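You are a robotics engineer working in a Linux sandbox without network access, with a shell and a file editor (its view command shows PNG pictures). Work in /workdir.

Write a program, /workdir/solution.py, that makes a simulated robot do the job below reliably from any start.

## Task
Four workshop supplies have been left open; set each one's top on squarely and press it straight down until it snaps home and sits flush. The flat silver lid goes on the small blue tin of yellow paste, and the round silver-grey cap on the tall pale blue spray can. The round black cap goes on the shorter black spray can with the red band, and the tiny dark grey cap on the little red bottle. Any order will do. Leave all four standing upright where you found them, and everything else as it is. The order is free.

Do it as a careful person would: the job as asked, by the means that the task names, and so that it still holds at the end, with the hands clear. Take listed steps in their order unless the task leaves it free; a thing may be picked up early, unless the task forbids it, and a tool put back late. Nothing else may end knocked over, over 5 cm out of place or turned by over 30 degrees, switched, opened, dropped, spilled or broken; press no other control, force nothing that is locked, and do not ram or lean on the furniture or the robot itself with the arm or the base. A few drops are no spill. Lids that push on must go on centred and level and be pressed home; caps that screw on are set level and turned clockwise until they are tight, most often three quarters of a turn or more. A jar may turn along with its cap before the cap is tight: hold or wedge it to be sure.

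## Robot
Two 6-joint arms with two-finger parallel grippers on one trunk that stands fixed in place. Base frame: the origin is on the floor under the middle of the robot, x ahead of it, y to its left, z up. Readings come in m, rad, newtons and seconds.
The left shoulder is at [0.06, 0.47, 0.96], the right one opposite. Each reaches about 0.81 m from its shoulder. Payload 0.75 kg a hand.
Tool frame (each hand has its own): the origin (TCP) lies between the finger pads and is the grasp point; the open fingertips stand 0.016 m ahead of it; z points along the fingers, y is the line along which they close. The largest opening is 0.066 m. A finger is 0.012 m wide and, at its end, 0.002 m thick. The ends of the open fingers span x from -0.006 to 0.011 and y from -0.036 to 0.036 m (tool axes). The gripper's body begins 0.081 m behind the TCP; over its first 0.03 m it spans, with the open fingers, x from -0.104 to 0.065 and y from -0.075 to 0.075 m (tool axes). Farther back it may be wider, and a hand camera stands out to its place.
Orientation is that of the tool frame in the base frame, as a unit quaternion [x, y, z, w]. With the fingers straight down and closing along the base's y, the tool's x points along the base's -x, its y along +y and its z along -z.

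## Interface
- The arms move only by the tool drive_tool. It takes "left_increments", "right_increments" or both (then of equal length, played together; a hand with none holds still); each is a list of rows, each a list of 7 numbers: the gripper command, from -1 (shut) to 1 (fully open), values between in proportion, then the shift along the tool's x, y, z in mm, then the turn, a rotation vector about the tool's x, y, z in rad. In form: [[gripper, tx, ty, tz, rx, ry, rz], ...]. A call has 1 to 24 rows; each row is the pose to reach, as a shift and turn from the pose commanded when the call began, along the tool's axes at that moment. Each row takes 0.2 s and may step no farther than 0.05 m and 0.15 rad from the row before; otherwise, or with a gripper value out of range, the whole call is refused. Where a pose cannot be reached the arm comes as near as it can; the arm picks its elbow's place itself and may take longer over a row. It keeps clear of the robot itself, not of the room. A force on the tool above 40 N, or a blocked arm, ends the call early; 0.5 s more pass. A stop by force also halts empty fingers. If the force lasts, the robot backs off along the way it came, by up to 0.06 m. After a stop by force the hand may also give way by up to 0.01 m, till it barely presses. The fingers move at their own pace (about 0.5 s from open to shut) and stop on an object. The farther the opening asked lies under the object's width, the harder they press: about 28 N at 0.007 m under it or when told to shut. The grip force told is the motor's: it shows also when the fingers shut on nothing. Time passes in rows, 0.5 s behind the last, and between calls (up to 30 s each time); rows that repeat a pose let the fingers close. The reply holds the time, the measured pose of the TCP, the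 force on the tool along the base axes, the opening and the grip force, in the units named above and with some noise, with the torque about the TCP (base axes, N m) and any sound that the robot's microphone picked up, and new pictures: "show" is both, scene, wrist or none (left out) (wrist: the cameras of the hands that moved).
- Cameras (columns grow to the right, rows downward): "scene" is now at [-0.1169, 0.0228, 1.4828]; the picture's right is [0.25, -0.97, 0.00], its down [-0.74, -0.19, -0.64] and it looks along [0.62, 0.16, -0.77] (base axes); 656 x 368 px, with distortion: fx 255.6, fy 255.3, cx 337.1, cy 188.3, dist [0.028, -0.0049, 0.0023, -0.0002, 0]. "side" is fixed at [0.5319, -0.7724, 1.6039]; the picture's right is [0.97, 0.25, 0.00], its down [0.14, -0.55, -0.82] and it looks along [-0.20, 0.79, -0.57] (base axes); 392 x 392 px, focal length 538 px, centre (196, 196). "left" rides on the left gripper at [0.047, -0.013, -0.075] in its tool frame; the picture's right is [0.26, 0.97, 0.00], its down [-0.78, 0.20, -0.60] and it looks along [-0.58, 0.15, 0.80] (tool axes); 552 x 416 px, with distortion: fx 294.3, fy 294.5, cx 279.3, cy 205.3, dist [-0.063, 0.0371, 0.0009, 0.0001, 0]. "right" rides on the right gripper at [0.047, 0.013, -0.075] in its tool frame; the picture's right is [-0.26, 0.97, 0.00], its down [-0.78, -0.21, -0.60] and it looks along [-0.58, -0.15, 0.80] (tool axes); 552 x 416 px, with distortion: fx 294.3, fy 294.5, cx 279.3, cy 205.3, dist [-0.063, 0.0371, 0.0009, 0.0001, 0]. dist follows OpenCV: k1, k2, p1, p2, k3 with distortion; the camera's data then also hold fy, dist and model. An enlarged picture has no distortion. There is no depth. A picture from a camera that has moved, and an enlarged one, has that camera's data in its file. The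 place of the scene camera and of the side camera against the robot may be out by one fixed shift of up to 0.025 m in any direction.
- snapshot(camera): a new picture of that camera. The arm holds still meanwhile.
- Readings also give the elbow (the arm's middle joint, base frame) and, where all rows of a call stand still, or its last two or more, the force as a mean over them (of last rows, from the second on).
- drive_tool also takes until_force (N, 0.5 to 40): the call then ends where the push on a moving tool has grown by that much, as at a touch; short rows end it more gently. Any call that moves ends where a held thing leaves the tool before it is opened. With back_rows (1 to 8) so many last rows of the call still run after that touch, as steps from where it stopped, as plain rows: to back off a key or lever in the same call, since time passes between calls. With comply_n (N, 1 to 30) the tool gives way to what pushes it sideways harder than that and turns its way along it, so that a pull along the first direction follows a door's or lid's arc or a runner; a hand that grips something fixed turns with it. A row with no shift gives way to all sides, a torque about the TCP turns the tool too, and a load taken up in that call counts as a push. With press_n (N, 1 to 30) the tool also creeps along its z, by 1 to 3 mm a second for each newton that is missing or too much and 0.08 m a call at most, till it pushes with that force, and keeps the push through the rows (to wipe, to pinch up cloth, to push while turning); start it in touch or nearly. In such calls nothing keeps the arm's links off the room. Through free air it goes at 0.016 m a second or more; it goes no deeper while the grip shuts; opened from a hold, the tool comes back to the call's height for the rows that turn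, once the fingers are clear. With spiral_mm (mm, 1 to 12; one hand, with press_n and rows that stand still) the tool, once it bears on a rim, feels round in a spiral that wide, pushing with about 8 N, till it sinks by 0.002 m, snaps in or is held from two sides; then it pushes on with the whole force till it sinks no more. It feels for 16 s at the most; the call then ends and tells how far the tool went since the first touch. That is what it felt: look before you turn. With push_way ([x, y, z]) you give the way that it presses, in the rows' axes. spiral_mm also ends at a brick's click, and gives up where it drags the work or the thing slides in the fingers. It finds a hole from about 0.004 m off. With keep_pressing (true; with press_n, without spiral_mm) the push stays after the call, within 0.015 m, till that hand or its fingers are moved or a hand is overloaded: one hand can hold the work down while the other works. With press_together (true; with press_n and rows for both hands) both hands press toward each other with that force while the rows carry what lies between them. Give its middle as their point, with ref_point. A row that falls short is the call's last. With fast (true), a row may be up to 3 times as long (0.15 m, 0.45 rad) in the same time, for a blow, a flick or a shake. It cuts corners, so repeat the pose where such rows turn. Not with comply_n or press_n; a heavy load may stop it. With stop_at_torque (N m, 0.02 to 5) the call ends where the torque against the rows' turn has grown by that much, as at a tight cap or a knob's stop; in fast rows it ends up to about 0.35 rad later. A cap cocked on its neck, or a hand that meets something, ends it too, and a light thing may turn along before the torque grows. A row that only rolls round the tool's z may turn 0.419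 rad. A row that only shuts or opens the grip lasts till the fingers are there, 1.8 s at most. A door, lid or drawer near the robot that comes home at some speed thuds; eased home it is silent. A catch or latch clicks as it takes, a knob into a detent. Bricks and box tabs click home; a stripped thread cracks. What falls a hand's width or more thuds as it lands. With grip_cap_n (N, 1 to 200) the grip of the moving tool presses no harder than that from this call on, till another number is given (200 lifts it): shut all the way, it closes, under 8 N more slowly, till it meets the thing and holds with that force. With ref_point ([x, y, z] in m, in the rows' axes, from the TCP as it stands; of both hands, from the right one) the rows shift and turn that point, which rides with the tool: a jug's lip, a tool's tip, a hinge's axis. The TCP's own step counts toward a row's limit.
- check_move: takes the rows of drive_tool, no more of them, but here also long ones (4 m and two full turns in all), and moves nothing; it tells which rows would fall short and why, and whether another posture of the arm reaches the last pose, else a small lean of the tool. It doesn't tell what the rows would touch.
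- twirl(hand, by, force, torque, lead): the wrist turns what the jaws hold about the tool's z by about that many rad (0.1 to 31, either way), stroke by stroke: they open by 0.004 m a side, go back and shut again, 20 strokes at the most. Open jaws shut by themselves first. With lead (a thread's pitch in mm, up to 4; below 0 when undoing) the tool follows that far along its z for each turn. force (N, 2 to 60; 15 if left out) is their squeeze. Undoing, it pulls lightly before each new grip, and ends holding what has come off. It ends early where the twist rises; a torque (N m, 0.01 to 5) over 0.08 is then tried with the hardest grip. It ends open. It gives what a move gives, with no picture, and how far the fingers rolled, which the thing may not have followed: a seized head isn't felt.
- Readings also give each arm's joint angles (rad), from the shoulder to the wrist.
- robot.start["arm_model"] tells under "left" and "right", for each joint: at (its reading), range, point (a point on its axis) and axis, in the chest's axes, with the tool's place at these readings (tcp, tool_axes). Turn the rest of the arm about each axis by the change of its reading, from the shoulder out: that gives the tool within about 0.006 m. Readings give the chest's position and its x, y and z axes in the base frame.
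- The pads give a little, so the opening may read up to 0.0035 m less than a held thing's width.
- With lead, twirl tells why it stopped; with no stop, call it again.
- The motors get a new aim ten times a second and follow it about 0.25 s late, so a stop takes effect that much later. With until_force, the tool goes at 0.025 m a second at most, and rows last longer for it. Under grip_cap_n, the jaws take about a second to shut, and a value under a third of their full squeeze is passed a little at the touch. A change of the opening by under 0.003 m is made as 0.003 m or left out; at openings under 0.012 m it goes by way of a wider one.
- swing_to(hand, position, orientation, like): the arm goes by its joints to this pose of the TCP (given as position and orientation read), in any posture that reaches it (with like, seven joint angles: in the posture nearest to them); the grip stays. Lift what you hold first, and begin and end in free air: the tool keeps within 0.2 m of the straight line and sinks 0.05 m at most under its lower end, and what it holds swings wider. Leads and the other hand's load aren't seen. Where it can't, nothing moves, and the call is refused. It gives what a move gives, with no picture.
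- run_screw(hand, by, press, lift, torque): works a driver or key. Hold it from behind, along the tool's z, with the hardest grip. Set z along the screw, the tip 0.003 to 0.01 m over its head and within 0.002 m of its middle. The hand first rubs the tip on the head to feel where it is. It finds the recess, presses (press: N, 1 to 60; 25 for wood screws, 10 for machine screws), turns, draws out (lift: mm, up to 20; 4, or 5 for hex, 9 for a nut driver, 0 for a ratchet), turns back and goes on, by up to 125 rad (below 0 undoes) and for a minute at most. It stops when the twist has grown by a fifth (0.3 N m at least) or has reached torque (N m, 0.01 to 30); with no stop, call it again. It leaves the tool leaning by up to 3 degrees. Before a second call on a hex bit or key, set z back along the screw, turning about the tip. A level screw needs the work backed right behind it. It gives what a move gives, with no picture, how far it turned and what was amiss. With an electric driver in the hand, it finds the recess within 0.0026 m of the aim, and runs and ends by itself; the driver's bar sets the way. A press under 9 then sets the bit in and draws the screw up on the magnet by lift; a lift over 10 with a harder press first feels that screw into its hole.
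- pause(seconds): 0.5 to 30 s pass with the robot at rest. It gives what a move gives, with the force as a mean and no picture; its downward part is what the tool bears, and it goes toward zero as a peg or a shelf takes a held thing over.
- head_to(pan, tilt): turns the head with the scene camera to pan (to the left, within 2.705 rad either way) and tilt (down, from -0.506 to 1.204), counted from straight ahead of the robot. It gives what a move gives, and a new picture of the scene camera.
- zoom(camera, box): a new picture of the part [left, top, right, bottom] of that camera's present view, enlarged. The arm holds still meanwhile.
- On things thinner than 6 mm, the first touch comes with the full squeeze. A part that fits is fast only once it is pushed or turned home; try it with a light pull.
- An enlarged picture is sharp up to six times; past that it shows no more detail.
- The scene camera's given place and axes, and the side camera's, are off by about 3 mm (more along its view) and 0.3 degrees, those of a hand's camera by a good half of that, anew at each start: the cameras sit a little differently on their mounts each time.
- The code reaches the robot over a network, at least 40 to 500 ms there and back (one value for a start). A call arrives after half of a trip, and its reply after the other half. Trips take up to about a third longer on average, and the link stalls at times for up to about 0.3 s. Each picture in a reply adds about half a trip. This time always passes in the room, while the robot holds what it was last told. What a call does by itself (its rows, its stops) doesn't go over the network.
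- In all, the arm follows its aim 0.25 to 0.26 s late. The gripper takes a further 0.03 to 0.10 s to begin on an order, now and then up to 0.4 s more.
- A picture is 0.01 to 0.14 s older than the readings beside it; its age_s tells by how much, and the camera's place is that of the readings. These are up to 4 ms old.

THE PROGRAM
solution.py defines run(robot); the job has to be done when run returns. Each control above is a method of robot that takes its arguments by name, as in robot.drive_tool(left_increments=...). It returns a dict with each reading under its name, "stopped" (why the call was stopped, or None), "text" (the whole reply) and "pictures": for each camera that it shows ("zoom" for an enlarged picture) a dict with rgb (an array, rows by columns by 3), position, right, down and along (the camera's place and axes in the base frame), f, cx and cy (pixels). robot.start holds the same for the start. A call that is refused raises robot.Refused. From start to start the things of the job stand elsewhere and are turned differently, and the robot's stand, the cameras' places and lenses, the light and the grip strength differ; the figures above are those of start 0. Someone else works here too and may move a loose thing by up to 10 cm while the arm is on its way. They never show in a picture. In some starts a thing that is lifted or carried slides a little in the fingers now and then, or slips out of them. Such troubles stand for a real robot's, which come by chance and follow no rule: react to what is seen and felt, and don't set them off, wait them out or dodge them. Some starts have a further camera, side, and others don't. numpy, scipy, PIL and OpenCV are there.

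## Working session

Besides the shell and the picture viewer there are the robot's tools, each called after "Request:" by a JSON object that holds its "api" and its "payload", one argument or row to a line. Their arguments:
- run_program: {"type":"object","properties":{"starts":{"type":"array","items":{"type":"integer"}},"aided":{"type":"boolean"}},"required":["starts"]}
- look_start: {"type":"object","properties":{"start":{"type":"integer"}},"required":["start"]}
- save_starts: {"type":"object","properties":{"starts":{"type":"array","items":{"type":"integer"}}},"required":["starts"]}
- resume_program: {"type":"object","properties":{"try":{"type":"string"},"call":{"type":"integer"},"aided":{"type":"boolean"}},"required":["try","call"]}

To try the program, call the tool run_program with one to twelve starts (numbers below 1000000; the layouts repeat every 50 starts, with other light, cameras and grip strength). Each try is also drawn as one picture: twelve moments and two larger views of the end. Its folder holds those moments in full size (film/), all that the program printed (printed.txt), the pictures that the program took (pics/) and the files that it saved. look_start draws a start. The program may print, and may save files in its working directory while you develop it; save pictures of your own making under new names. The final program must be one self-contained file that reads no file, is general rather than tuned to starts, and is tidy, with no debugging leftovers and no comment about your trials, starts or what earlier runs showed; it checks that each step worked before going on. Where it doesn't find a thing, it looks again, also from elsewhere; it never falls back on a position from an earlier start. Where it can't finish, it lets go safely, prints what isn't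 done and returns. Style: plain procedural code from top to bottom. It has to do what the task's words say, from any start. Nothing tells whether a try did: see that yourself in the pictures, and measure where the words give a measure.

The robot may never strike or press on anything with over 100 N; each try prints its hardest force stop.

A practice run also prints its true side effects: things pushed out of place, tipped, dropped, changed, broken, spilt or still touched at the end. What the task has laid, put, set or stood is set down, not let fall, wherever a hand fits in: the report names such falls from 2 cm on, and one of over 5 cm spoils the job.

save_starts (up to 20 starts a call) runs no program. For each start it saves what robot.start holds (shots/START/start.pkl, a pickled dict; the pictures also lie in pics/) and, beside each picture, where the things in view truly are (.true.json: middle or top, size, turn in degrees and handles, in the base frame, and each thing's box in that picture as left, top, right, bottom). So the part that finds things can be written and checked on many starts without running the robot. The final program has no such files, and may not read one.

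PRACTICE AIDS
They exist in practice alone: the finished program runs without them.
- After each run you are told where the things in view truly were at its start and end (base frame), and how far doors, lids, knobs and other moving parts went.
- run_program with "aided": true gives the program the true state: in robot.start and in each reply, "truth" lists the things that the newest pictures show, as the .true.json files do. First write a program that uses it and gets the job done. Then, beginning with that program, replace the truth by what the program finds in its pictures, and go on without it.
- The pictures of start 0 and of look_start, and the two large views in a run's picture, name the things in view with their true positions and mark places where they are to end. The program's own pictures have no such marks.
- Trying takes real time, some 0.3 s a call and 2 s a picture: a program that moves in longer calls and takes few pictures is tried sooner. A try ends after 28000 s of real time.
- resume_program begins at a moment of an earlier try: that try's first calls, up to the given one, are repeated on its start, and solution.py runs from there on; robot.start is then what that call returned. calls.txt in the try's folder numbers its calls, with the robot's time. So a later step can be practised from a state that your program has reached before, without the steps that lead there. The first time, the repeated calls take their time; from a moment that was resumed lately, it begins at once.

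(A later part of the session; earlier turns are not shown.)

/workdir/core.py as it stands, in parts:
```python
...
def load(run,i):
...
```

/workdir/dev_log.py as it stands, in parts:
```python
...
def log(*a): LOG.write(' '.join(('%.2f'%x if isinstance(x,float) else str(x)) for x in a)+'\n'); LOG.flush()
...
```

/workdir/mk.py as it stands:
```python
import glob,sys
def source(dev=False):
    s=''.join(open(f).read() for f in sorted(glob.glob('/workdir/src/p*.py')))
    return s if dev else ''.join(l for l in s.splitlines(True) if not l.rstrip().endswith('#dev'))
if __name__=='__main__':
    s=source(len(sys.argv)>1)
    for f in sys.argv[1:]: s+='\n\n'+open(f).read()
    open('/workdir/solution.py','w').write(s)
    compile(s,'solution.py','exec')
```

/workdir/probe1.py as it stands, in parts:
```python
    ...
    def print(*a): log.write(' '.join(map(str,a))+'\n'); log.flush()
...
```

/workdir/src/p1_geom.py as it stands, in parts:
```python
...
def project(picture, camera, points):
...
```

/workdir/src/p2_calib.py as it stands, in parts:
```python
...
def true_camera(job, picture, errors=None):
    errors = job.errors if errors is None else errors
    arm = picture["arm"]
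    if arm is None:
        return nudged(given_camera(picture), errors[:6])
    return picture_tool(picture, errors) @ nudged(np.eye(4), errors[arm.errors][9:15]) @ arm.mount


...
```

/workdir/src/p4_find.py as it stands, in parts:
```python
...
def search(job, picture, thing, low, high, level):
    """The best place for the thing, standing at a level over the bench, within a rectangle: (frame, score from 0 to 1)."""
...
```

Request:
{"api": "run_program", "payload": {
  "starts": [5,9,22,17,20,61,65,73],
  "aided": true
}}

```text
start 5: the program ran to its end; ended at 777 s after 553 calls; force stops 0; side effects: none; picture: runs/018_start5/film.png
truly, at the start (base frame, m): flux tin middle [0.481, -0.118, 0.908], turned -48.0 degrees; zinc spray can middle [0.468, -0.015, 0.988], turned -107.0 degrees; glue activator can middle [0.511, 0.131, 0.972], turned 31.0 degrees; threadlock bottle middle [0.5, 0.294, 0.925], turned -15.0 degrees; glue activator can button middle [0.511, 0.131, 1.053], slid to -0.0 (shut 0.0, open 0.003); glue activator can cap middle [0.4, 0.235, 0.919], turned -90.0 degrees; zinc spray can cap middle [0.4, 0.115, 0.919], turned -90.0 degrees; zinc spray can button middle [0.468, -0.015, 1.086], slid to -0.0 (shut 0.0, open 0.003); threadlock cap middle [0.4, 0.345, 0.907], turned -90.0 degrees; flux tin lid middle [0.4, -0.005, 0.902], turned -90.0 degrees; aluminium block middle [0.66, -0.39, 0.915], turned -90.0 degrees
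truly, at the end (base frame, m): flux tin middle [0.483, -0.117, 0.908], turned -48.0 degrees; zinc spray can middle [0.467, -0.016, 0.988], turned -108.0 degrees; glue activator can middle [0.512, 0.131, 0.972], turned 31.0 degrees; threadlock bottle middle [0.5, 0.294, 0.925], turned -15.0 degrees; threadlock cap middle [0.5, 0.294, 0.947], turned 65.0 degrees; glue activator can cap middle [0.512, 0.131, 1.058], turned 164.0 degrees; glue activator can button middle [0.512, 0.131, 1.053], slid to -0.0 (shut 0.0, open 0.003)
truly, parts that move: glue activator can button slides from 0 (shut) to 3 (open) mm: -0 at the start, -0 to -0 on the way, -0 at the end; zinc spray can button slides from 0 (shut) to 3 (open) mm: -0 at the start, -0 to -0 on the way, -0 at the end; desk fan vanes turns from 0 (shut) to 180 (open) degrees: 0 at the start, 0 to 0 on the way, 0 at the end; desk fan speed dial turns from 0 (shut) to 120 (open) degrees: 0 at the start, 0 to 0 on the way, 0 at the end; kitchen scale tare button slides from 0 (shut) to 2 (open) mm: -0 at the start, -0 to -0 on the way, -0 at the end; top side bench drawer slides from 0 (shut) to 420 (open) mm: -0 at the start, -0 to -0 on the way, -0 at the end; middle side bench drawer slides from 0 (shut) to 420 (open) mm: 0 at the start, 0 to 0 on the way, 0 at the end
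Trouble: the right arm was stopped: stopped in row 6 (right hand): the held thing left the tool; the commanded pose is now the measured one
Trouble: the right arm was stopped: stopped in row 10 (right hand): the held thing left the tool; the commanded pose is now the measured one
Trouble: the lid lies off centre
The lid is fast on the tin.
The tiny cap is fast on the bottle.
The black cap is fast on the black can.
The silver cap is fast on the blue can.

start 9: the program ran to its end; ended at 861 s after 561 calls; force stops 1, the hardest at 40 N; side effects: none; picture: runs/018_start9/film.png
truly, at the start (base frame, m): flux tin middle [0.578, -0.098, 0.908], turned 58.0 degrees; zinc spray can middle [0.508, -0.218, 0.988], turned -132.0 degrees; glue activator can middle [0.478, 0.059, 0.972], turned -5.0 degrees; threadlock bottle middle [0.436, 0.134, 0.925], turned -66.0 degrees; zinc spray can button middle [0.508, -0.218, 1.086], slid to -0.0 (shut 0.0, open 0.003); zinc spray can cap middle [0.4, -0.071, 0.919], turned -90.0 degrees; glue activator can button middle [0.478, 0.059, 1.053], slid to -0.0 (shut 0.0, open 0.003); flux tin lid middle [0.4, -0.191, 0.902], turned -90.0 degrees; glue activator can cap middle [0.4, 0.049, 0.919], turned -90.0 degrees; threadlock cap middle [0.4, 0.159, 0.907], turned -90.0 degrees; guide rail middle [0.63, 0.5, 0.907], turned -90.0 degrees
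truly, at the end (base frame, m): flux tin middle [0.578, -0.098, 0.908], turned 58.0 degrees; zinc spray can middle [0.508, -0.218, 0.988], turned -132.0 degrees; glue activator can middle [0.479, 0.059, 0.972], turned -5.0 degrees; threadlock bottle middle [0.436, 0.133, 0.925], turned -67.0 degrees; zinc spray can cap middle [0.508, -0.218, 1.091], turned -115.0 degrees; zinc spray can button middle [0.508, -0.218, 1.086], slid to -0.0 (shut 0.0, open 0.003); threadlock cap middle [0.436, 0.133, 0.947], turned -97.0 degrees
truly, parts that move: zinc spray can button slides from 0 (shut) to 3 (open) mm: -0 at the start, -0 to -0 on the way, -0 at the end; glue activator can button slides from 0 (shut) to 3 (open) mm: -0 at the start, -0 to -0 on the way, -0 at the end; desk fan vanes turns from 0 (shut) to 180 (open) degrees: 0 at the start, 0 to 0 on the way, 0 at the end; desk fan speed dial turns from 0 (shut) to 120 (open) degrees: 0 at the start, 0 to 0 on the way, 0 at the end; kitchen scale tare button slides from 0 (shut) to 2 (open) mm: -0 at the start, -0 to -0 on the way, -0 at the end; top side bench drawer slides from 0 (shut) to 420 (open) mm: -0 at the start, -0 to -0 on the way, -0 at the end; middle side bench drawer slides from 0 (shut) to 420 (open) mm: 0 at the start, 0 to 0 on the way, 0 at the end
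Trouble: the right arm was stopped: stopped in row 9 (right hand): the held thing left the tool; the commanded pose is now the measured one
Trouble: the right arm was stopped: stopped in row 4 (right hand): the force on the tool passed its limit at 40 N (the readings are from after the stop); the commanded pose is now the measured one
Trouble: the right arm was stopped: stopped in row 5 (right hand): the held thing left the tool; the commanded pose is now the measured one
The lid is NOT fast on the tin.
The tiny cap is fast on the bottle.
The black cap is fast on the black can.
The silver cap is fast on the blue can.

start 22: the program ran to its end; ended at 785 s after 476 calls; force stops 0; side effects: none; picture: runs/018_start22/film.png
truly, at the start (base frame, m): flux tin middle [0.593, -0.211, 0.908], turned -72.0 degrees; zinc spray can middle [0.605, -0.029, 0.988], turned -174.0 degrees; glue activator can middle [0.576, 0.134, 0.972], turned 46.0 degrees; threadlock bottle middle [0.498, 0.346, 0.925], turned -173.0 degrees; glue activator can cap middle [0.45, 0.096, 0.919], turned -90.0 degrees; glue activator can button middle [0.576, 0.134, 1.053], slid to -0.0 (shut 0.0, open 0.003); threadlock cap middle [0.45, 0.206, 0.907], turned -90.0 degrees; zinc spray can cap middle [0.45, -0.024, 0.919], turned -90.0 degrees; zinc spray can button middle [0.605, -0.029, 1.086], slid to -0.0 (shut 0.0, open 0.003); flux tin lid middle [0.45, -0.144, 0.902], turned -90.0 degrees
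truly, at the end (base frame, m): flux tin middle [0.593, -0.211, 0.908], turned -72.0 degrees; zinc spray can middle [0.606, -0.029, 0.988], turned -174.0 degrees; glue activator can middle [0.575, 0.134, 0.972], turned 46.0 degrees; threadlock bottle middle [0.498, 0.346, 0.925], turned -173.0 degrees; threadlock cap middle [0.498, 0.346, 0.947], turned -75.0 degrees
truly, parts that move: glue activator can button slides from 0 (shut) to 3 (open) mm: -0 at the start, -0 to -0 on the way, -0 at the end; zinc spray can button slides from 0 (shut) to 3 (open) mm: -0 at the start, -0 to -0 on the way, -0 at the end; desk fan vanes turns from 0 (shut) to 180 (open) degrees: 0 at the start, 0 to 0 on the way, 0 at the end; desk fan speed dial turns from 0 (shut) to 120 (open) degrees: 0 at the start, 0 to 0 on the way, 0 at the end; kitchen scale tare button slides from 0 (shut) to 2 (open) mm: -0 at the start, -0 to -0 on the way, -0 at the end; top side bench drawer slides from 0 (shut) to 420 (open) mm: -0 at the start, -0 to -0 on the way, -0 at the end; middle side bench drawer slides from 0 (shut) to 420 (open) mm: 0 at the start, 0 to 0 on the way, 0 at the end; spray bottle trigger turns from 0 (shut) to 20 (open) degrees: -0 at the start, -0 to -0 on the way, -0 at the end
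The lid is fast on the tin.
The tiny cap is fast on the bottle.
The black cap is fast on the black can.
The silver cap is fast on the blue can.

start 17: the program ran to its end; ended at 616 s after 471 calls; force stops 0; side effects: none; picture: runs/018_start17/film.png
truly, at the start (base frame, m): flux tin middle [0.641, -0.258, 0.908], turned 86.0 degrees; zinc spray can middle [0.579, -0.002, 0.988], turned 81.0 degrees; glue activator can middle [0.578, 0.105, 0.972], turned -7.0 degrees; threadlock bottle middle [0.579, 0.244, 0.925], turned -133.0 degrees; zinc spray can cap middle [0.465, -0.04, 0.919], turned -90.0 degrees; glue activator can cap middle [0.465, 0.08, 0.919], turned -90.0 degrees; zinc spray can button middle [0.579, -0.002, 1.086], slid to -0.0 (shut 0.0, open 0.003); flux tin lid middle [0.465, -0.16, 0.902], turned -90.0 degrees; glue activator can button middle [0.578, 0.105, 1.053], slid to -0.0 (shut 0.0, open 0.003); threadlock cap middle [0.465, 0.19, 0.907], turned -90.0 degrees
truly, at the end (base frame, m): flux tin middle [0.641, -0.257, 0.908], turned 86.0 degrees; zinc spray can middle [0.579, -0.002, 0.988], turned 81.0 degrees; glue activator can middle [0.579, 0.104, 0.972], turned -7.0 degrees; threadlock bottle middle [0.579, 0.244, 0.925], turned -133.0 degrees
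truly, parts that move: zinc spray can button slides from 0 (shut) to 3 (open) mm: -0 at the start, -0 to -0 on the way, -0 at the end; glue activator can button slides from 0 (shut) to 3 (open) mm: -0 at the start, -0 to -0 on the way, -0 at the end; desk fan vanes turns from 0 (shut) to 180 (open) degrees: 0 at the start, 0 to 0 on the way, 0 at the end; desk fan speed dial turns from 0 (shut) to 120 (open) degrees: 0 at the start, 0 to 0 on the way, 0 at the end; kitchen scale tare button slides from 0 (shut) to 2 (open) mm: -0 at the start, -0 to -0 on the way, -0 at the end; top side bench drawer slides from 0 (shut) to 420 (open) mm: -0 at the start, -0 to -0 on the way, -0 at the end; middle side bench drawer slides from 0 (shut) to 420 (open) mm: 0 at the start, 0 to 0 on the way, 0 at the end; spray bottle trigger turns from 0 (shut) to 20 (open) degrees: -0 at the start, -0 to -0 on the way, -0 at the end
The lid is fast on the tin.
The tiny cap is fast on the bottle.
The black cap is fast on the black can.
The silver cap is fast on the blue can.

start 20: the program ran to its end; ended at 736 s after 423 calls; force stops 0; side effects: none; picture: runs/018_start20/film.png
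truly, at the start (base frame, m): flux tin middle [0.694, -0.187, 0.908], turned -121.0 degrees; zinc spray can middle [0.623, -0.016, 0.988], turned -136.0 degrees; glue activator can middle [0.664, 0.155, 0.972], turned 84.0 degrees; threadlock bottle middle [0.474, 0.306, 0.925], turned 175.0 degrees; glue activator can cap middle [0.5, 0.129, 0.919], turned -90.0 degrees; threadlock cap middle [0.5, 0.239, 0.907], turned -90.0 degrees; zinc spray can cap middle [0.5, 0.009, 0.919], turned -90.0 degrees; glue activator can button middle [0.664, 0.155, 1.053], slid to -0.0 (shut 0.0, open 0.003); zinc spray can button middle [0.623, -0.016, 1.086], slid to -0.0 (shut 0.0, open 0.003)
truly, at the end (base frame, m): flux tin middle [0.693, -0.187, 0.908], turned -121.0 degrees; zinc spray can middle [0.623, -0.016, 0.988], turned -136.0 degrees; glue activator can middle [0.665, 0.154, 0.972], turned 85.0 degrees; threadlock bottle middle [0.473, 0.306, 0.925], turned 175.0 degrees; threadlock cap middle [0.473, 0.306, 0.947], turned -81.0 degrees
truly, parts that move: glue activator can button slides from 0 (shut) to 3 (open) mm: -0 at the start, -0 to -0 on the way, -0 at the end; zinc spray can button slides from 0 (shut) to 3 (open) mm: -0 at the start, -0 to -0 on the way, -0 at the end; kitchen scale tare button slides from 0 (shut) to 2 (open) mm: -0 at the start, -0 to -0 on the way, -0 at the end; top side bench drawer slides from 0 (shut) to 420 (open) mm: 0 at the start, 0 to 0 on the way, 0 at the end; middle side bench drawer slides from 0 (shut) to 420 (open) mm: 0 at the start, 0 to 0 on the way, 0 at the end
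The lid is fast on the tin.
The tiny cap is fast on the bottle.
The black cap is fast on the black can.
The silver cap is fast on the blue can.

start 61: the program ran to its end; ended at 688 s after 451 calls; force stops 0; side effects: none; picture: runs/018_start61/film.png
truly, at the start (base frame, m): flux tin middle [0.547, -0.109, 0.908], turned 161.0 degrees; zinc spray can middle [0.57, 0.008, 0.988], turned -81.0 degrees; glue activator can middle [0.561, 0.114, 0.972], turned -44.0 degrees; threadlock bottle middle [0.522, 0.316, 0.925], turned -116.0 degrees; threadlock cap middle [0.4, 0.17, 0.907], turned -90.0 degrees; glue activator can button middle [0.561, 0.114, 1.053], slid to -0.0 (shut 0.0, open 0.003); glue activator can cap middle [0.4, 0.06, 0.919], turned -90.0 degrees; zinc spray can button middle [0.57, 0.008, 1.086], slid to -0.0 (shut 0.0, open 0.003); zinc spray can cap middle [0.4, -0.06, 0.919], turned -90.0 degrees; flux tin lid middle [0.4, -0.18, 0.902], turned -90.0 degrees; guide rail middle [0.63, 0.3, 0.907], turned -90.0 degrees
truly, at the end (base frame, m): flux tin middle [0.548, -0.109, 0.908], turned 161.0 degrees; zinc spray can middle [0.571, 0.009, 0.988], turned -81.0 degrees; glue activator can middle [0.563, 0.113, 0.972], turned -44.0 degrees; threadlock bottle middle [0.522, 0.316, 0.925], turned -116.0 degrees; threadlock cap middle [0.522, 0.316, 0.947], turned 150.0 degrees
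truly, parts that move: glue activator can button slides from 0 (shut) to 3 (open) mm: -0 at the start, -0 to -0 on the way, -0 at the end; zinc spray can button slides from 0 (shut) to 3 (open) mm: -0 at the start, -0 to -0 on the way, -0 at the end; desk fan vanes turns from 0 (shut) to 180 (open) degrees: 0 at the start, 0 to 0 on the way, 0 at the end; desk fan speed dial turns from 0 (shut) to 120 (open) degrees: 0 at the start, 0 to 0 on the way, 0 at the end; kitchen scale tare button slides from 0 (shut) to 2 (open) mm: -0 at the start, -0 to -0 on the way, -0 at the end; top side bench drawer slides from 0 (shut) to 420 (open) mm: -0 at the start, -0 to -0 on the way, -0 at the end; middle side bench drawer slides from 0 (shut) to 420 (open) mm: 0 at the start, 0 to 0 on the way, 0 at the end; spray bottle trigger turns from 0 (shut) to 20 (open) degrees: -0 at the start, -0 to -0 on the way, -0 at the end
The lid is fast on the tin.
The tiny cap is fast on the bottle.
The black cap is fast on the black can.
The silver cap is fast on the blue can.

start 65: the program ran to its end; ended at 995 s after 530 calls; force stops 0; side effects: none; picture: runs/018_start65/film.png
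truly, at the start (base frame, m): flux tin middle [0.372, -0.147, 0.908], turned 82.0 degrees; zinc spray can middle [0.561, 0.005, 0.988], turned -104.0 degrees; glue activator can middle [0.472, 0.263, 0.972], turned -99.0 degrees; threadlock bottle middle [0.615, 0.319, 0.925], turned 135.0 degrees; glue activator can button middle [0.472, 0.263, 1.053], slid to -0.0 (shut 0.0, open 0.003); glue activator can cap middle [0.4, 0.164, 0.919], turned -90.0 degrees; threadlock cap middle [0.4, 0.274, 0.907], turned -90.0 degrees; zinc spray can cap middle [0.4, 0.044, 0.919], turned -90.0 degrees; zinc spray can button middle [0.561, 0.005, 1.086], slid to -0.0 (shut 0.0, open 0.003); flux tin lid middle [0.4, -0.076, 0.902], turned -90.0 degrees; aluminium block middle [0.66, -0.39, 0.915], turned -90.0 degrees
truly, at the end (base frame, m): flux tin middle [0.372, -0.147, 0.908], turned 82.0 degrees; zinc spray can middle [0.561, 0.005, 0.988], turned -105.0 degrees; glue activator can middle [0.472, 0.263, 0.972], turned -99.0 degrees; threadlock bottle middle [0.615, 0.319, 0.925], turned 136.0 degrees; glue activator can cap middle [0.472, 0.263, 1.058], turned -76.0 degrees; glue activator can button middle [0.472, 0.263, 1.053], slid to -0.0 (shut 0.0, open 0.003); threadlock cap middle [0.615, 0.319, 0.947], turned -36.0 degrees
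truly, parts that move: glue activator can button slides from 0 (shut) to 3 (open) mm: -0 at the start, -0 to -0 on the way, -0 at the end; zinc spray can button slides from 0 (shut) to 3 (open) mm: -0 at the start, -0 to -0 on the way, -0 at the end; desk fan vanes turns from 0 (shut) to 180 (open) degrees: 0 at the start, 0 to 0 on the way, 0 at the end; desk fan speed dial turns from 0 (shut) to 120 (open) degrees: 0 at the start, 0 to 0 on the way, 0 at the end; kitchen scale tare button slides from 0 (shut) to 2 (open) mm: -0 at the start, -0 to -0 on the way, -0 at the end; top side bench drawer slides from 0 (shut) to 420 (open) mm: -0 at the start, -0 to -0 on the way, -0 at the end; middle side bench drawer slides from 0 (shut) to 420 (open) mm: 0 at the start, 0 to 0 on the way, 0 at the end
Trouble: the right arm was stopped: stopped in row 10 (right hand): the held thing left the tool; the commanded pose is now the measured one
The lid is NOT fast on the tin.
The tiny cap is fast on the bottle.
The black cap is fast on the black can.
The silver cap is fast on the blue can.

start 73: the program ran to its end; ended at 659 s after 402 calls; force stops 0; side effects: none; picture: runs/018_start73/film.png
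truly, at the start (base frame, m): flux tin middle [0.445, -0.371, 0.908], turned -2.0 degrees; zinc spray can middle [0.512, -0.165, 0.988], turned 173.0 degrees; glue activator can middle [0.595, -0.108, 0.972], turned -166.0 degrees; threadlock bottle middle [0.363, 0.176, 0.925], turned -128.0 degrees; zinc spray can button middle [0.512, -0.165, 1.086], slid to -0.0 (shut 0.0, open 0.003); zinc spray can cap middle [0.4, -0.161, 0.919], turned -90.0 degrees; flux tin lid middle [0.4, -0.281, 0.902], turned -90.0 degrees; glue activator can cap middle [0.4, -0.041, 0.919], turned -90.0 degrees; glue activator can button middle [0.595, -0.108, 1.053], slid to -0.0 (shut 0.0, open 0.003); threadlock cap middle [0.4, 0.069, 0.907], turned -90.0 degrees; guide rail middle [0.63, 0.3, 0.907], turned -90.0 degrees
truly, at the end (base frame, m): flux tin middle [0.446, -0.37, 0.908], turned -2.0 degrees; zinc spray can middle [0.512, -0.165, 0.988], turned 173.0 degrees; glue activator can middle [0.596, -0.108, 0.972], turned -166.0 degrees; threadlock bottle middle [0.364, 0.176, 0.925], turned -129.0 degrees; flux tin lid middle [0.446, -0.37, 0.92], turned 1.0 degrees; zinc spray can cap middle [0.512, -0.165, 1.091], turned 5.0 degrees; threadlock cap middle [0.364, 0.176, 0.947], turned -80.0 degrees; zinc spray can button middle [0.512, -0.165, 1.086], slid to -0.0 (shut 0.0, open 0.003)
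truly, parts that move: zinc spray can button slides from 0 (shut) to 3 (open) mm: -0 at the start, -0 to -0 on the way, -0 at the end; glue activator can button slides from 0 (shut) to 3 (open) mm: -0 at the start, -0 to -0 on the way, -0 at the end; desk fan vanes turns from 0 (shut) to 180 (open) degrees: 0 at the start, 0 to 0 on the way, 0 at the end; desk fan speed dial turns from 0 (shut) to 120 (open) degrees: 0 at the start, 0 to 0 on the way, 0 at the end; kitchen scale tare button slides from 0 (shut) to 2 (open) mm: -0 at the start, -0 to -0 on the way, -0 at the end; top side bench drawer slides from 0 (shut) to 420 (open) mm: -0 at the start, -0 to -0 on the way, -0 at the end; middle side bench drawer slides from 0 (shut) to 420 (open) mm: 0 at the start, 0 to 0 on the way, 0 at the end
The lid is fast on the tin.
The tiny cap is fast on the bottle.
The black cap is fast on the black can.
The silver cap is fast on the blue can.
```

```bash
cd /workdir && for s in 5 9 65; do echo "### $s"; awk '/== tiny/{exit} {print}' runs/018_start$s/log.txt | grep -v "   step" | cut -c1-250; grep -E "^(FOUND|SOUGHT|==|TROUBLE)" runs/018_start$s/log.txt | tail -n +5 | grep -oE "^(FOUND|SOUGHT) [0-9]+|lidid[^|]*\||^==.*" | tr '\n' ' ' | cut -c1-900; echo; done
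```

```text
### 5
  calibrated 5
  calibrated 5
FOUND 1 bluan:0.61 | blaan:0.62 | tinin:0.98 | botle:0.62 | silap:0.78 | blaap:0.88 | lidid:0.98 | tinap:0.91 |
== lid move l-24 p 33 r  0 h -90 c 4.5 t 65
 route 0.98 n14 legs2
 look 2 1 0.96 [ 0.1  0.3  0.3  0.1 -0.  -0. ] [395.2  -7.5 900. ] lid:[400  -5 902] t0 y-90.0
 look 3 1 0.95 [ 0.1  0.   0.2 -0.   0.  -0. ] [395.3  -7.5 900.2] lid:[400  -5 902] t0 y-90.0
 look 4 0 0.96 [-0.1  0.  -0.1  0.   0.   0.1] [395.2  -7.5 900.1] lid:[400  -5 902] t0 y-90.0
 off [-0.4  0.1 -0.5  0.1 -0.   0.2] F [-13.   13.5  -0.8]
 held 5 1 0.96 0.96 slip [-0.7  0.2 -0.4 -0.1  0.2 -0.2] base REL [-80.4 112.8   0.9   0.   -0.2 -41.3] sw [-0.  0.] gap 40.7 lid:[400  -6 903] t0 y-90.0 tin:[ 481 -118  908] t0 y-48.0
 held 6 1 0.96 0.96 slip [ 0.  -0.  -0.1  0.   0.  -0. ] base REL [-81.8 112.4  22.5   0.2  -0.  -41.6] sw [0. 0.] gap 40.7 lid:[398  -6 925] t0 y-90.0 tin:[ 481 -118  908] t0 y-48.0
 route 2.58 n360 legs3 spot [ 395. -150.  900.] -55.00
 held 7 1 0.94 0.94 slip [ 1.  -0.   0.8 -0.   2.7 -0. ] base REL [-79.9 -29.4  17.7   1.6  -2.2  -6.2] sw [-0.  0.] gap 40.7 lid:[ 401 -148  920] t2 y-55.0 tin:[ 481 -118  908] t0 y-48.0
FOUND 8 lidid:0.98 :0.98 ^:0.00 | bluan:0.61 :0.61 | blaan:0.62 :0.62 | tinin:0.98 :0.98 | botle:0.70 :0.62 | silap:0.78 :0.78 | blaap:0.88 :0.88 | tinap:0.92 :0.92 |
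== lid set r  0 p 30 r  0 h -55 c 1.3 t 147
 route 0.78 n6 legs2
 look 9 1 0.93 [-0.  -0.2 -0.1 -0.  -0.   0.1] [ 395.1 -150.4  900. ] lid:[ 400 -148  902] t0 y-55.0
 look 10 1 0.93 [-0.   0.   0.  -0.  -0.   0.1] [ 395.1 -150.4  900.1] lid:[ 400 -148  902] t0 y-55.0
 look 11 1 0.92 [ 0.1 -0.  -0.1  0.   0.   0. ] [ 395.2 -150.5  900. ] lid:[ 400 -148  902] t0 y-55.0
 off [-0.  -0.2  0.1  0.   0.1 -0. ] F [1.5 2.5 4.3]
 held 12 1 0.93 0.93 slip [-0.  -0.  -0.2 -0.1  0.1 -0. ] base REL [-80.4 -29.7   0.2   0.   -0.2  -6.4] sw [0. 0.] gap 40.7 lid:[ 400 -148  902] t0 y-55.0 tin:[ 481 -118  908] t0 y-48.0
 held 13 1 0.94 0.94 slip [ 0.   0.  -0.1 -0.1  0.   0. ] base REL [-81.  -29.5  21.8   0.3  -0.4  -6.4] sw [0. 0.] gap 40.7 lid:[ 400 -148  924] t0 y-55.0 tin:[ 481 -118  908] t0 y-48.0
 setting c0.7 h131 r0
   EVENT 193.60 None stopped in row 6 (right hand): the held thing left the tool; the commanded pose is now the measured one
TROUBLE the right arm was stopped: stopped in row 6 (right hand): the held thing left the tool; the commanded pose is now the measured one 193.60 [0.0556, 0.0]
FOUND 14 lidid:0.97 :0.97 ^:0.00 | bluan:0.62 :0.62 | blaan:0.63 :0.63 | tinin:0.98 :0.98 | botle:0.71 :0.62 | silap:0.78 :0.78 | blaap:0.88 :0.88 | tinap:0.91 :0.91 |
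== lid set r  0 p 39 r  0 h -41 c 1.3 t 208
 route 0.78 n6 legs2
 look 15 1 0.92 [ 0.  -0.7 -0.  -0.  -0.1  0.2] [ 397.  -160.6  900.3] lid:[ 402 -158  902] t0 y-41.0
 look 16 1 0.93 [ 0.3  0.5 -0.3  0.   0.  -0. ] [ 397.2 -160.1  900. ] lid:[ 402 -158  902] t0 y-41.0
 look 17 1 0.92 [-0.2  0.  -0.2  0.   0.   0. ] [ 397.1 -160.1  899.8] lid:[ 402 -158  902] t0 y-41.0
 off [ 0.2  0.3  0.2 -0.3 -0.2  0.2] F [0.7 3.8 4. ]
 held 18 0 0.92 0.92 slip [-0.3 -0.  -0.2  0.1 -0.  -0.1] base REL [-78.3 -39.3   0.1   0.1   0.1   8. ] sw [0. 0.] gap 40.7 lid:[ 403 -158  903] t0 y-40.0 tin:[ 481 -118  908] t0 y-48.0
 held 19 1 0.92 0.92 slip [ 0. -0.  0.  0.  0. -0.] base REL [-79.9 -39.   21.    0.5  -0.2   8.1] sw [-0. -0.] gap 40.7 lid:[ 401 -157  923] t1 y-40.0 tin:[ 481 -118  908] t0 y-48.0
 setting c0.8 h131 r0
   EVENT 278.80 None stopped in row 10 (right hand): the held thing left the tool; the commanded pose is now the measured one
TROUBLE the right arm was stopped: stopped in row 10 (right hand): the held thing left the tool; the commanded pose is now the measured one 278.80 [0.0556, 0.0]
FOUND 20 lidid:0.71 :0.00 ^:0.93 | bluan:0.62 :0.62 | blaan:0.64 :0.64 | botle:0.71 :0.62 | silap:0.78 :0.78 | blaap:0.89 :0.89 | tinap:0.92 :0.92 |
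== lid push r  0 p 30 r  0 h  40 c 0.2 t 292
 look 21 1 0.91 [-0.   0.2 -0.  -0.1 -0.   0.3] [ 462.8 -119.9  917. ] lid:[ 468 -117  919] t0 y72.0
 lies [-13.    0.9  17.    0.    0.  -59.5]
TROUBLE the lid lies off centre 317.00 [0.0556, 0.0561]
FOUND 22 lidid:0.71 ^:0.92 ^:0.92 | bluan:0.63 :0.63 | blaan:0.64 :0.64 | botle:0.71 :0.71 | silap:0.78 :0.78 | blaap:0.88 :0.88 | tinap:0.92 :0.92 |
== lid set r  0 p 30 r  0 h  72 c 1.0 t 329
 route 0.76 n12 legs2
 look 23 1 0.88 [ 0.4  0.9 -0.4 -0.1  0.   0.2] [ 462.9 -119.8  917.2] lid:[ 468 -117  919] t0 y72.0
 look 24 1 0.87 [-0.2  0.2 -0.1 -0.   0.   0.1] [ 462.8 -119.6  917.1] lid:[ 468 -117  919] t0 y72.0
 look 25 1 0.87 [ 0.2 -0.3 -0.1 -0.   0.  -0.1] [ 463.  -119.9  917. ] lid:[ 468 -117  919] t0 y72.0
 off [-0.3 -0.1  1.  -0.8  0.3  0.1] F [-7.2 -4.8  2.2]
 held 26 1 0.88 0.88 slip [-0.8  0.   0.1 -0.1  0.2  0. ] base REL [-12.8   1.7  17.4   0.1   0.1 -59.4] sw [-0.  0.] gap 40.7 lid:[ 468 -116  920] t0 y72.0 tin:[ 481 -118  908] t0 y-48.0
 held 27 1 0.89 0.89 slip [-0.1 -0.   0.2 -0.  -0.1  0. ] base REL [-13.8   1.8  43.    0.1  -0.  -59.2] sw [-0. -0.] gap 40.7 lid:[ 467 -116  945] t0 y72.0 tin:[ 481 -118  908] t0 y-48.0
 setting c0.8 h131 r0
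 route 0.33 n17 legs1
 held 28 1 0.93 0.93 slip [-0.   0.  -0.1 -0.1 -0.1 -0. ] base 0.97 [-0.1  0.2 -0.1 -0.   0.   0.1] REL [ 0.3 -1.8 51.9  0.2 -0.1 -0.3] sw [0. 0.] gap 40.7 lid:[ 481 -120  954] t0 y131.0 tin:[ 481 -118  908] t0 y-48.0
 held 29 1 0.93 0.93 slip [ 0.   0.  -0.1 -0.   0.   0. ] base 0.98 [ 0.1 -0.2 -0.   0.   0.  -0.1] REL [-0.2  0.1 45.8  0.  -0.2 -0.3] sw [0. 0.] gap 40.7 lid:[ 481 -118  948] t0 y131.0 tin:[ 481 -118  908] t0 y-48.0
 held 30 1 0.93 0.93 slip [ 0.   0.  -0.1 -0.   0.  -0. ] base 0.97 [ 0.1  0.   0.1 -0.  -0.  -0.1] REL [-0.1 -0.3 34.3  0.1  0.4  0.7] sw [0. 0.] gap 40.7 lid:[ 481 -118  936] t0 y132.0 tin:[ 481 -118  908] t0 y-48.0
 held 31 1 0.94 0.94 slip [ 0. -0. -0. -0.  0.  0.] base 0.00 [-1.  2. -0.  0. -0.  0.] REL [-0.3  0.1 24.5  0.2  0.1 -0.2] sw [0. 0.] gap 40.7 lid:[ 481 -118  927] t0 y131.0 tin:[ 481 -118  908] t0 y-48.0
 held 32 1 0.94 0.94 slip [ 0.  0. -0. -0.  0.  0.] base 0.00 [ 0.  0. -0.  0. -0.  0.] REL [-0.  -0.6 24.8  0.1 -0.1 -0.3] sw [0. 0.] gap 40.7 lid:[ 481 -118  927] t0 y131.0 tin:[ 481 -118  908] t0 y-48.0
   EVENT 414.60 snap None
 end 33 True lid:[ 483 -117  920] t0 y131.0 tin:[ 483 -117  908] t0 y-48.0
FOUND 34 lidid:0.68 ^:0.94 ^:0.94 | bluan:0.64 :0.64 | blaan:0.64 :0.64 | botle:0.62 :0.62 | silap:0.79 :0.79 | blaap:0.88 :0.88 | tinap:0.91 :0.91 |
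FOUND 14 lidid:0.97 :0.97 ^:0.00 | == lid set r  0 p 39 r  0 h -41 c 1.3 t 208 FOUND 20 lidid:0.71 :0.00 ^:0.93 | == lid push r  0 p 30 r  0 h  40 c 0.2 t 292 FOUND 22 lidid:0.71 ^:0.92 ^:0.92 | == lid set r  0 p 30 r  0 h  72 c 1.0 t 329 FOUND 34 lidid:0.68 ^:0.94 ^:0.94 | == tiny cap set l  0 p 15 r  0 h -20 c 0.0 t 431 FOUND 46 lidid:0.68 ^:0.94 ^:0.94 | == black cap set l  0 p 33 r  0 h  70 c 0.0 t 538 FOUND 58 lidid:0.68 ^:0.94 ^:0.94 | == silver cap set r  0 p 45 r  0 h  55 c 0.2 t 651 FOUND 70 lidid:0.68 ^:0.94 ^:0.94 | 

### 9
  calibrated 5
  calibrated 5
FOUND 1 bluan:0.61 | blaan:0.58 | tinin:0.98 | botle:0.75 | silap:0.79 | blaap:0.76 | lidid:0.98 | tinap:0.84 |
== lid set r  0 p 24 r  0 h -90 c 6.0 t 67
 route 0.82 n16 legs2
 look 2 1 0.94 [ 0.9  0.1  0.3 -0.   0.  -0.2] [ 398.7 -194.2  900.4] lid:[ 400 -191  902] t0 y-90.0
 look 3 1 0.93 [ 0.1 -0.1 -0.1  0.  -0.   0.1] [ 398.8 -194.2  900.3] lid:[ 400 -191  902] t0 y-90.0
 look 4 1 0.93 [-0.1  0.   0.   0.   0.  -0. ] [ 398.7 -194.2  900.4] lid:[ 400 -191  902] t0 y-90.0
 off [ 0.3  0.5 -0.6  0.2  0.3 -0.3] F [-7.2 -6.1  0.8]
 held 5 1 0.93 0.93 slip [-0.6  0.  -0.8  0.2  0.   0.1] base REL [-177.1  -91.4    1.2    0.1   -0.1   31.6] sw [0. 0.] gap 40.8 lid:[ 401 -191  903] t0 y-90.0 tin:[578 -98 908] t0 y58.0
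 held 6 1 0.94 0.94 slip [ 0.2  0.  -0.3  0.1  0.2 -0. ] base REL [-178.2  -93.4   21.     0.4   -0.1   31.5] sw [0. 0.] gap 40.8 lid:[ 400 -193  923] t0 y-90.0 tin:[578 -98 908] t0 y58.0
 setting c5.9 h58 r0
   EVENT 129.30 None stopped in row 9 (right hand): the held thing left the tool; the commanded pose is now the measured one
TROUBLE the right arm was stopped: stopped in row 9 (right hand): the held thing left the tool; the commanded pose is now the measured one 129.30 [0.0659, 0.0]
FOUND 7 lidid:0.97 :0.00 ^:0.00 | bluan:0.61 :0.61 | blaan:0.59 :0.59 | tinin:0.98 :0.98 | botle:0.75 :0.75 | silap:0.77 :0.77 | blaap:0.76 :0.76 | tinap:0.84 :0.84 |
== lid set r  0 p 24 r  0 h   8 c 6.3 t 146
 route 0.94 n106 legs3
 look 8 1 0.95 [ 0.4  0.  -0.4  0.  -0.1 -0.1] [488.8 -98.2 899.9] lid:[490 -94 902] t0 y8.0
 look 9 1 0.94 [ 0.1 -0.2  0.  -0.   0.   0. ] [488.9 -98.4 899.9] lid:[490 -94 902] t0 y8.0
 look 10 1 0.93 [ 0.1  0.1 -0.   0.   0.   0. ] [488.9 -98.3 899.9] lid:[490 -94 902] t0 y8.0
 off [-1.  -0.4 -0.1  1.3 -0.3  0.5] F [16.6 17.   0.1]
 held 11 1 0.94 0.94 slip [ 0.3 -0.1 -0.2 -0.1  0.2 -0. ] base REL [-88.3   4.5   0.1   0.2  -0.  -50. ] sw [0. 0.] gap 40.8 lid:[490 -94 903] t0 y8.0 tin:[578 -98 908] t0 y58.0
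 held 12 1 0.94 0.94 slip [ 0.1  0.  -0.1 -0.1  0.1  0. ] base REL [-89.2   2.7  17.1   0.7   0.4 -50.1] sw [0. 0.] gap 40.8 lid:[489 -96 919] t1 y8.0 tin:[578 -98 908] t0 y58.0
 setting c7.5 h58 r-7
   EVENT 211.80 None stopped in row 4 (right hand): the force on the tool passed its limit at 40 N (the readings are from after the stop); the commanded pose is now the measured one
TROUBLE the right arm was stopped: stopped in row 4 (right hand): the force on the tool passed its limit at 40 N (the readings are from after the stop); the commanded pose is now the measured one 211.80 [0.0659, 0.0408]
FOUND 13 bluan:0.18 :0.00 !| blaan:0.58 :0.58 | tinin:0.66 :0.00 !| botle:0.75 :0.75 | silap:0.41 :0.41 | blaap:0.75 :0.75 | tinap:0.85 :0.85 |
 held 14 1 0.94 0.94 slip [ 0.1  0.  -0.1 -0.1  0.1 -0. ] base REL [-19.4  20.3  74.7  -0.2   3.1 -43.1] sw [0. 0.] gap 40.8 lid:[559 -78 977] t3 y15.0 tin:[578 -98 908] t0 y58.0
   EVENT 229.60 None stopped in row 5 (right hand): the held thing left the tool; the commanded pose is now the measured one
TROUBLE the right arm was stopped: stopped in row 5 (right hand): the held thing left the tool; the commanded pose is now the measured one 229.60 [0.0659, 0.0]
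FOUND 15 lidid:0.67 :0.27 ^:0.00 !| bluan:0.61 :0.61 | blaan:0.59 :0.58 | tinin:0.91 :0.91 | botle:0.75 :0.75 | silap:0.79 :0.79 | blaap:0.76 :0.76 | tinap:0.84 :0.84 |
SOUGHT 16 lidid:0.66 :0.44 ^:0.10 !|
SOUGHT 17 lidid:0.73 :0.35 ^:0.00 !|
SOUGHT 18 lidid:0.51 :0.00 ^:0.00 !|
SOUGHT 19 lidid:0.75 :0.48 ^:0.00 !|
SOUGHT 20 lidid:0.55 :0.29 ^:0.00 !|
SOUGHT 21 lidid:0.56 :0.17 ^:0.00 !|
SOUGHT 22 lidid:0.59 :0.00 ^:0.02 !|
SOUGHT 23 lidid:0.76 :0.00 ^:0.00 !|
SOUGHT 24 lidid:0.65 :0.00 ^:0.00 !|
SOUGHT 25 lidid:0.30 :0.12 ^:0.00 !|
== lid set r  0 p 24 r  0 h   8 c 6.3 t 146 FOUND 13 FOUND 15 lidid:0.67 :0.27 ^:0.00 !| SOUGHT 16 lidid:0.66 :0.44 ^:0.10 !| SOUGHT 17 lidid:0.73 :0.35 ^:0.00 !| SOUGHT 18 lidid:0.51 :0.00 ^:0.00 !| SOUGHT 19 lidid:0.75 :0.48 ^:0.00 !| SOUGHT 20 lidid:0.55 :0.29 ^:0.00 !| SOUGHT 21 lidid:0.56 :0.17 ^:0.00 !| SOUGHT 22 lidid:0.59 :0.00 ^:0.02 !| SOUGHT 23 lidid:0.76 :0.00 ^:0.00 !| SOUGHT 24 lidid:0.65 :0.00 ^:0.00 !| SOUGHT 25 lidid:0.30 :0.12 ^:0.00 !| == tiny cap set l  0 p 18 r  0 h -40 c 0.0 t 374 FOUND 37 lidid:0.67 :0.28 ^:0.00 !| SOUGHT 38 lidid:0.74 :0.00 ^:0.00 !| SOUGHT 39 lidid:0.74 :0.74 ^:0.00 !| SOUGHT 40 lidid:0.68 :0.00 ^:0.00 !| SOUGHT 41 lidid:0.75 :0.47 ^:0.00 !| SOUGHT 42 lidid:0.54 :0.29 ^:0.00 !| SOUGHT 43 lidid:0.57 :0.07 ^:0.00 !| SOUGHT 44 lidid:0.59 :0.00 ^:0.00 !| SOUGHT 45 lidid:0.72 :0.00 ^:0.00 !| SOUGHT 46 lidid:0.65 :0.00 ^:0.00 !| SOUGHT 47 lidid:0.17 :0

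### 65
  calibrated 5
  calibrated 5
FOUND 1 bluan:0.61 | blaan:0.55 | tinin:0.98 | botle:0.37 !| silap:0.79 | blaap:0.81 | lidid:0.95 | tinap:0.87 |
SOUGHT 2 botle:0.86 |
== lid set r  0 p  9 r  0 h  90 c 0.0 t 112
 route 0.79 n15 legs2
 look 3 1 0.95 [-0.2  0.1  0.6 -0.  -0.  -0.1] [399.8 -79.5 900.3] lid:[400 -76 902] t0 y-90.0
 look 4 1 0.94 [0.1 0.  0.1 0.  0.  0. ] [399.9 -79.4 900.4] lid:[400 -76 902] t0 y-90.0
 look 5 1 0.95 [-0.2  0.1 -0.3 -0.   0.  -0.1] [399.6 -79.3 900.1] lid:[400 -76 902] t0 y-90.0
 off [ 0.1  0.3 -1.  -0.1  0.7 -0.4] F [-5.8 -5.8  2.2]
 held 6 1 0.96 0.96 slip [ 0.2 -0.  -0.3  0.1  0.1  0. ] base REL [28.3 70.8  0.4 -0.1  0.1  8. ] sw [0. 0.] gap 40.9 lid:[400 -76 902] t0 y-90.0 tin:[ 372 -147  908] t0 y82.0
 held 7 1 0.96 0.96 slip [ 0.1  0.  -0.2  0.   0.2  0. ] base REL [29.5 71.2 20.1 -0.2  0.6  7.9] sw [0. 0.] gap 40.9 lid:[402 -75 922] t0 y-90.0 tin:[ 372 -147  908] t0 y82.0
 setting c0.0 h262 r0
   EVENT 165.40 None stopped in row 10 (right hand): the held thing left the tool; the commanded pose is now the measured one
TROUBLE the right arm was stopped: stopped in row 10 (right hand): the held thing left the tool; the commanded pose is now the measured one 165.40 [0.066, 0.0]
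FOUND 8 lidid:0.58 :0.32 ^:0.03 !| bluan:0.62 :0.62 | blaan:0.56 :0.56 | tinin:0.98 :0.98 | botle:0.37 :0.11 !| silap:0.79 :0.79 | blaap:0.80 :0.80 | tinap:0.87 :0.87 |
SOUGHT 9 lidid:0.53 :0.00 ^:0.00 !| botle:0.88 :0.88 |
SOUGHT 10 lidid:0.50 :0.00 ^:0.00 !|
SOUGHT 11 lidid:0.54 :0.00 ^:0.00 !|
SOUGHT 12 lidid:0.69 :0.32 ^:0.33 !|
SOUGHT 13 lidid:0.59 :0.00 ^:0.00 !|
SOUGHT 14 lidid:0.61 :0.00 ^:0.00 !|
SOUGHT 15 lidid:0.54 :0.00 ^:0.00 !|
SOUGHT 16 lidid:0.61 :0.00 ^:0.00 !|
SOUGHT 17 lidid:0.51 :0.49 ^:0.00 !|
SOUGHT 18 lidid:0.68 :0.00 ^:0.00 !|
FOUND 8 lidid:0.58 :0.32 ^:0.03 !| SOUGHT 9 lidid:0.53 :0.00 ^:0.00 !| SOUGHT 10 lidid:0.50 :0.00 ^:0.00 !| SOUGHT 11 lidid:0.54 :0.00 ^:0.00 !| SOUGHT 12 lidid:0.69 :0.32 ^:0.33 !| SOUGHT 13 lidid:0.59 :0.00 ^:0.00 !| SOUGHT 14 lidid:0.61 :0.00 ^:0.00 !| SOUGHT 15 lidid:0.54 :0.00 ^:0.00 !| SOUGHT 16 lidid:0.61 :0.00 ^:0.00 !| SOUGHT 17 lidid:0.51 :0.49 ^:0.00 !| SOUGHT 18 lidid:0.68 :0.00 ^:0.00 !| == tiny cap set l  0 p 27 r  0 h -65 c 0.2 t 341 FOUND 30 lidid:0.57 :0.32 ^:0.03 !| SOUGHT 31 lidid:0.67 :0.00 ^:0.00 !| SOUGHT 32 lidid:0.61 :0.00 ^:0.00 !| SOUGHT 33 lidid:0.62 :0.00 ^:0.00 !| SOUGHT 34 lidid:0.69 :0.29 ^:0.00 !| SOUGHT 35 lidid:0.58 :0.00 ^:0.00 !| SOUGHT 36 lidid:0.68 :0.00 ^:0.00 !| SOUGHT 37 lidid:0.54 :0.00 ^:0.00 !| SOUGHT 38 lidid:0.61 :0.00 ^:0.00 !| SOUGHT 39 lidid:0.55 :0.50 ^:0.08 !| SOUGHT 40 lidid:0.68 :0.00 ^:0.00 !| == black cap set l  0 p 30 r  0 h -40 c 0
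```

```bash
cd /workdir && python - <<'EOF'
import cv2,numpy as np,pickle
from core import *
ims=[]
for run,i,pt in (('018_start9',13,(.55,-.1,.95)),('018_start9',15,(.55,-.1,.9)),('018_start65',8,(.39,-.12,.9))):
    job,p,r=load(run,i); u,v=project(p,true_camera(job,p),np.array(pt)).astype(int)
    im=cv2.copyMakeBorder(p['rgb'][:,:,::-1],300,300,300,300,0)[v+300-220:v+300+200,u+300-260:u+300+260]; ims.append(im)
    print(r['truth'].get('lid'))
cv2.imwrite('v/a.png',np.hstack(ims))
EOF
grep -h "EVENT" runs/018*/log.txt | cut -c1-60 | awk '{print $3,$4}' | sort | uniq -c
```

```text
{'name': 'flux tin lid', 'centre': [0.558, -0.078, 0.976], 'size': [0.066, 0.042, 0.005], 'yaw': 15.0, 'tilt': 3, 'foot_top_z': [0.972, 0.98]}
None
None
      6 None stopped
     30 snap None
```

View /workdir/v/a.png

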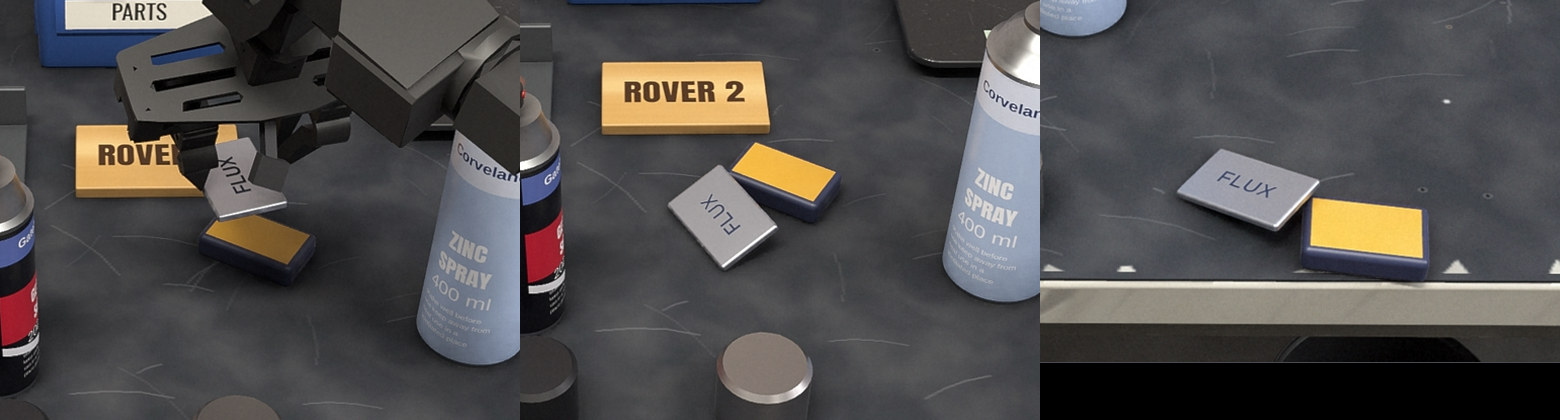

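```bash
cd /workdir && cat > t38.py <<'EOF'
import glob,re,sys,numpy as np
for d in sorted(sum([glob.glob('runs/'+a+'*') for a in sys.argv[1:]],[])):
    o=d[5:]+':'; cur=''
    for l in open(d+'/log.txt'):
        if l.startswith('=='): cur=l.split()[1]; o+=' '+cur[:3]+('' if ' set ' in l else '(push)' if ' push ' in l else '(move)')
        m=re.search(r'slip \[([^\]]*)\]',l)
        if m:
            s=np.array(m.group(1).split(),float)
            if np.linalg.norm(s[:3])>1.6 or abs(s[4])>3.5: o+='[%.0fmm %.0fd]'%(np.linalg.norm(s[:3]),s[4])
        if l.startswith('TROUBLE'): o+=' <DROP>' if 'left the tool' in l else ' <FORCE>' if 'force' in l else ' <%s>'%' '.join(l.split()[1:7])
        if l.startswith(' head'): o+='H'
        if l.startswith('SOUGHT'): o+='s'
        if l.startswith('END'): o+=' '+('OK' if 'False' not in l else 'FAIL')+' %.0fs'%float(l.split()[-2])
    print(o)
EOF
python t38.py 016 017 018; grep -n "FORCE\|force" runs/018_start9/calls.txt | head; sed -n '/setting c7.5/,/TROUBLE/p' runs/018_start9/log.txt | head -3
```

```text
016_start1: lid[2mm 1d]H tinH blaH silH OK 569s
016_start2: lidH tinH blaH sil[3mm -0d]H OK 512s
016_start5: tinH blaH sil[2mm -0d]H[3mm -2d] lid(move) lid(move) lid(move) lid(move) lid(move) lid(move) FAIL 737s
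016_start6: lid[1mm -6d]H tinH bla[2mm -0d]H sil[3mm -0d]H OK 591s
017_start10: lid tin bla sil[2mm -0d][9mm -0d] OK 544s
017_start11: lid[2mm 0d] tin bla sil OK 702s
017_start17: lid tin[2mm 0d] bla[2mm 0d][2mm -1d] sil OK 583s
017_start20: lid tin bla sil[3mm 0d][7mm -1d][3mm -1d] OK 789s
017_start22: lid <the lid cannot be set on> lid <the lid cannot be set on> lid <the tin is not where it> <the tin is not where it> tin bla sil[2mm 0d] FAIL 1001s
017_start24: lid[3mm 1d] tin bla sil[2mm 0d] OK 663s
017_start3: lid tin bla sil OK 561s
017_start4: lid[2mm 1d] <DROP> lid(push) tin[2mm 0d] bla sil[2mm -0d] OK 639s
017_start55: lid lid(push) lid(push) lid(push) lid(push) lid(push) tin bla sil[3mm -0d] FAIL 914s
017_start7: lid tin bla sil OK 643s
017_start8: lid[3mm 0d][2mm -2d] tin bla sil[2mm -0d] OK 729s
017_start9: lid <FORCE> lid <DROP> tin bla sil lid(move) <FORCE> lid <DROP> lid FAIL 858s
018_start17: lid tin bla silH OK 615s
018_start20: lid tin bla[2mm 0d]H silH OK 731s
018_start22: lid lid(push) tin bla silH OK 781s
018_start5: lid(move) lid <DROP> lid <DROP> lid(push) <the lid lies off centre 317.00> lid tinH bla sil[2mm -0d]H OK 776s
018_start61: lid tin bla sil OK 685s
018_start65:s lid <DROP>ssssssssss tinssssssssss bla sil FAIL 990s
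018_start73: lid tin blaH sil[2mm -1d] OK 655s
018_start9: lid <DROP> lid <FORCE> <DROP>ssssssssss tinssssssssss bla sil FAIL 860s
 setting c7.5 h58 r-7
   EVENT 211.80 None stopped in row 4 (right hand): the force on the tool passed its limit at 40 N (the readings are from after the stop); the commanded pose is now the measured one
TROUBLE the right arm was stopped: stopped in row 4 (right hand): the force on the tool passed its limit at 40 N (the readings are from after the stop); the commanded pose is now the measured one 211.80 [0.0659, 0.0408]
```

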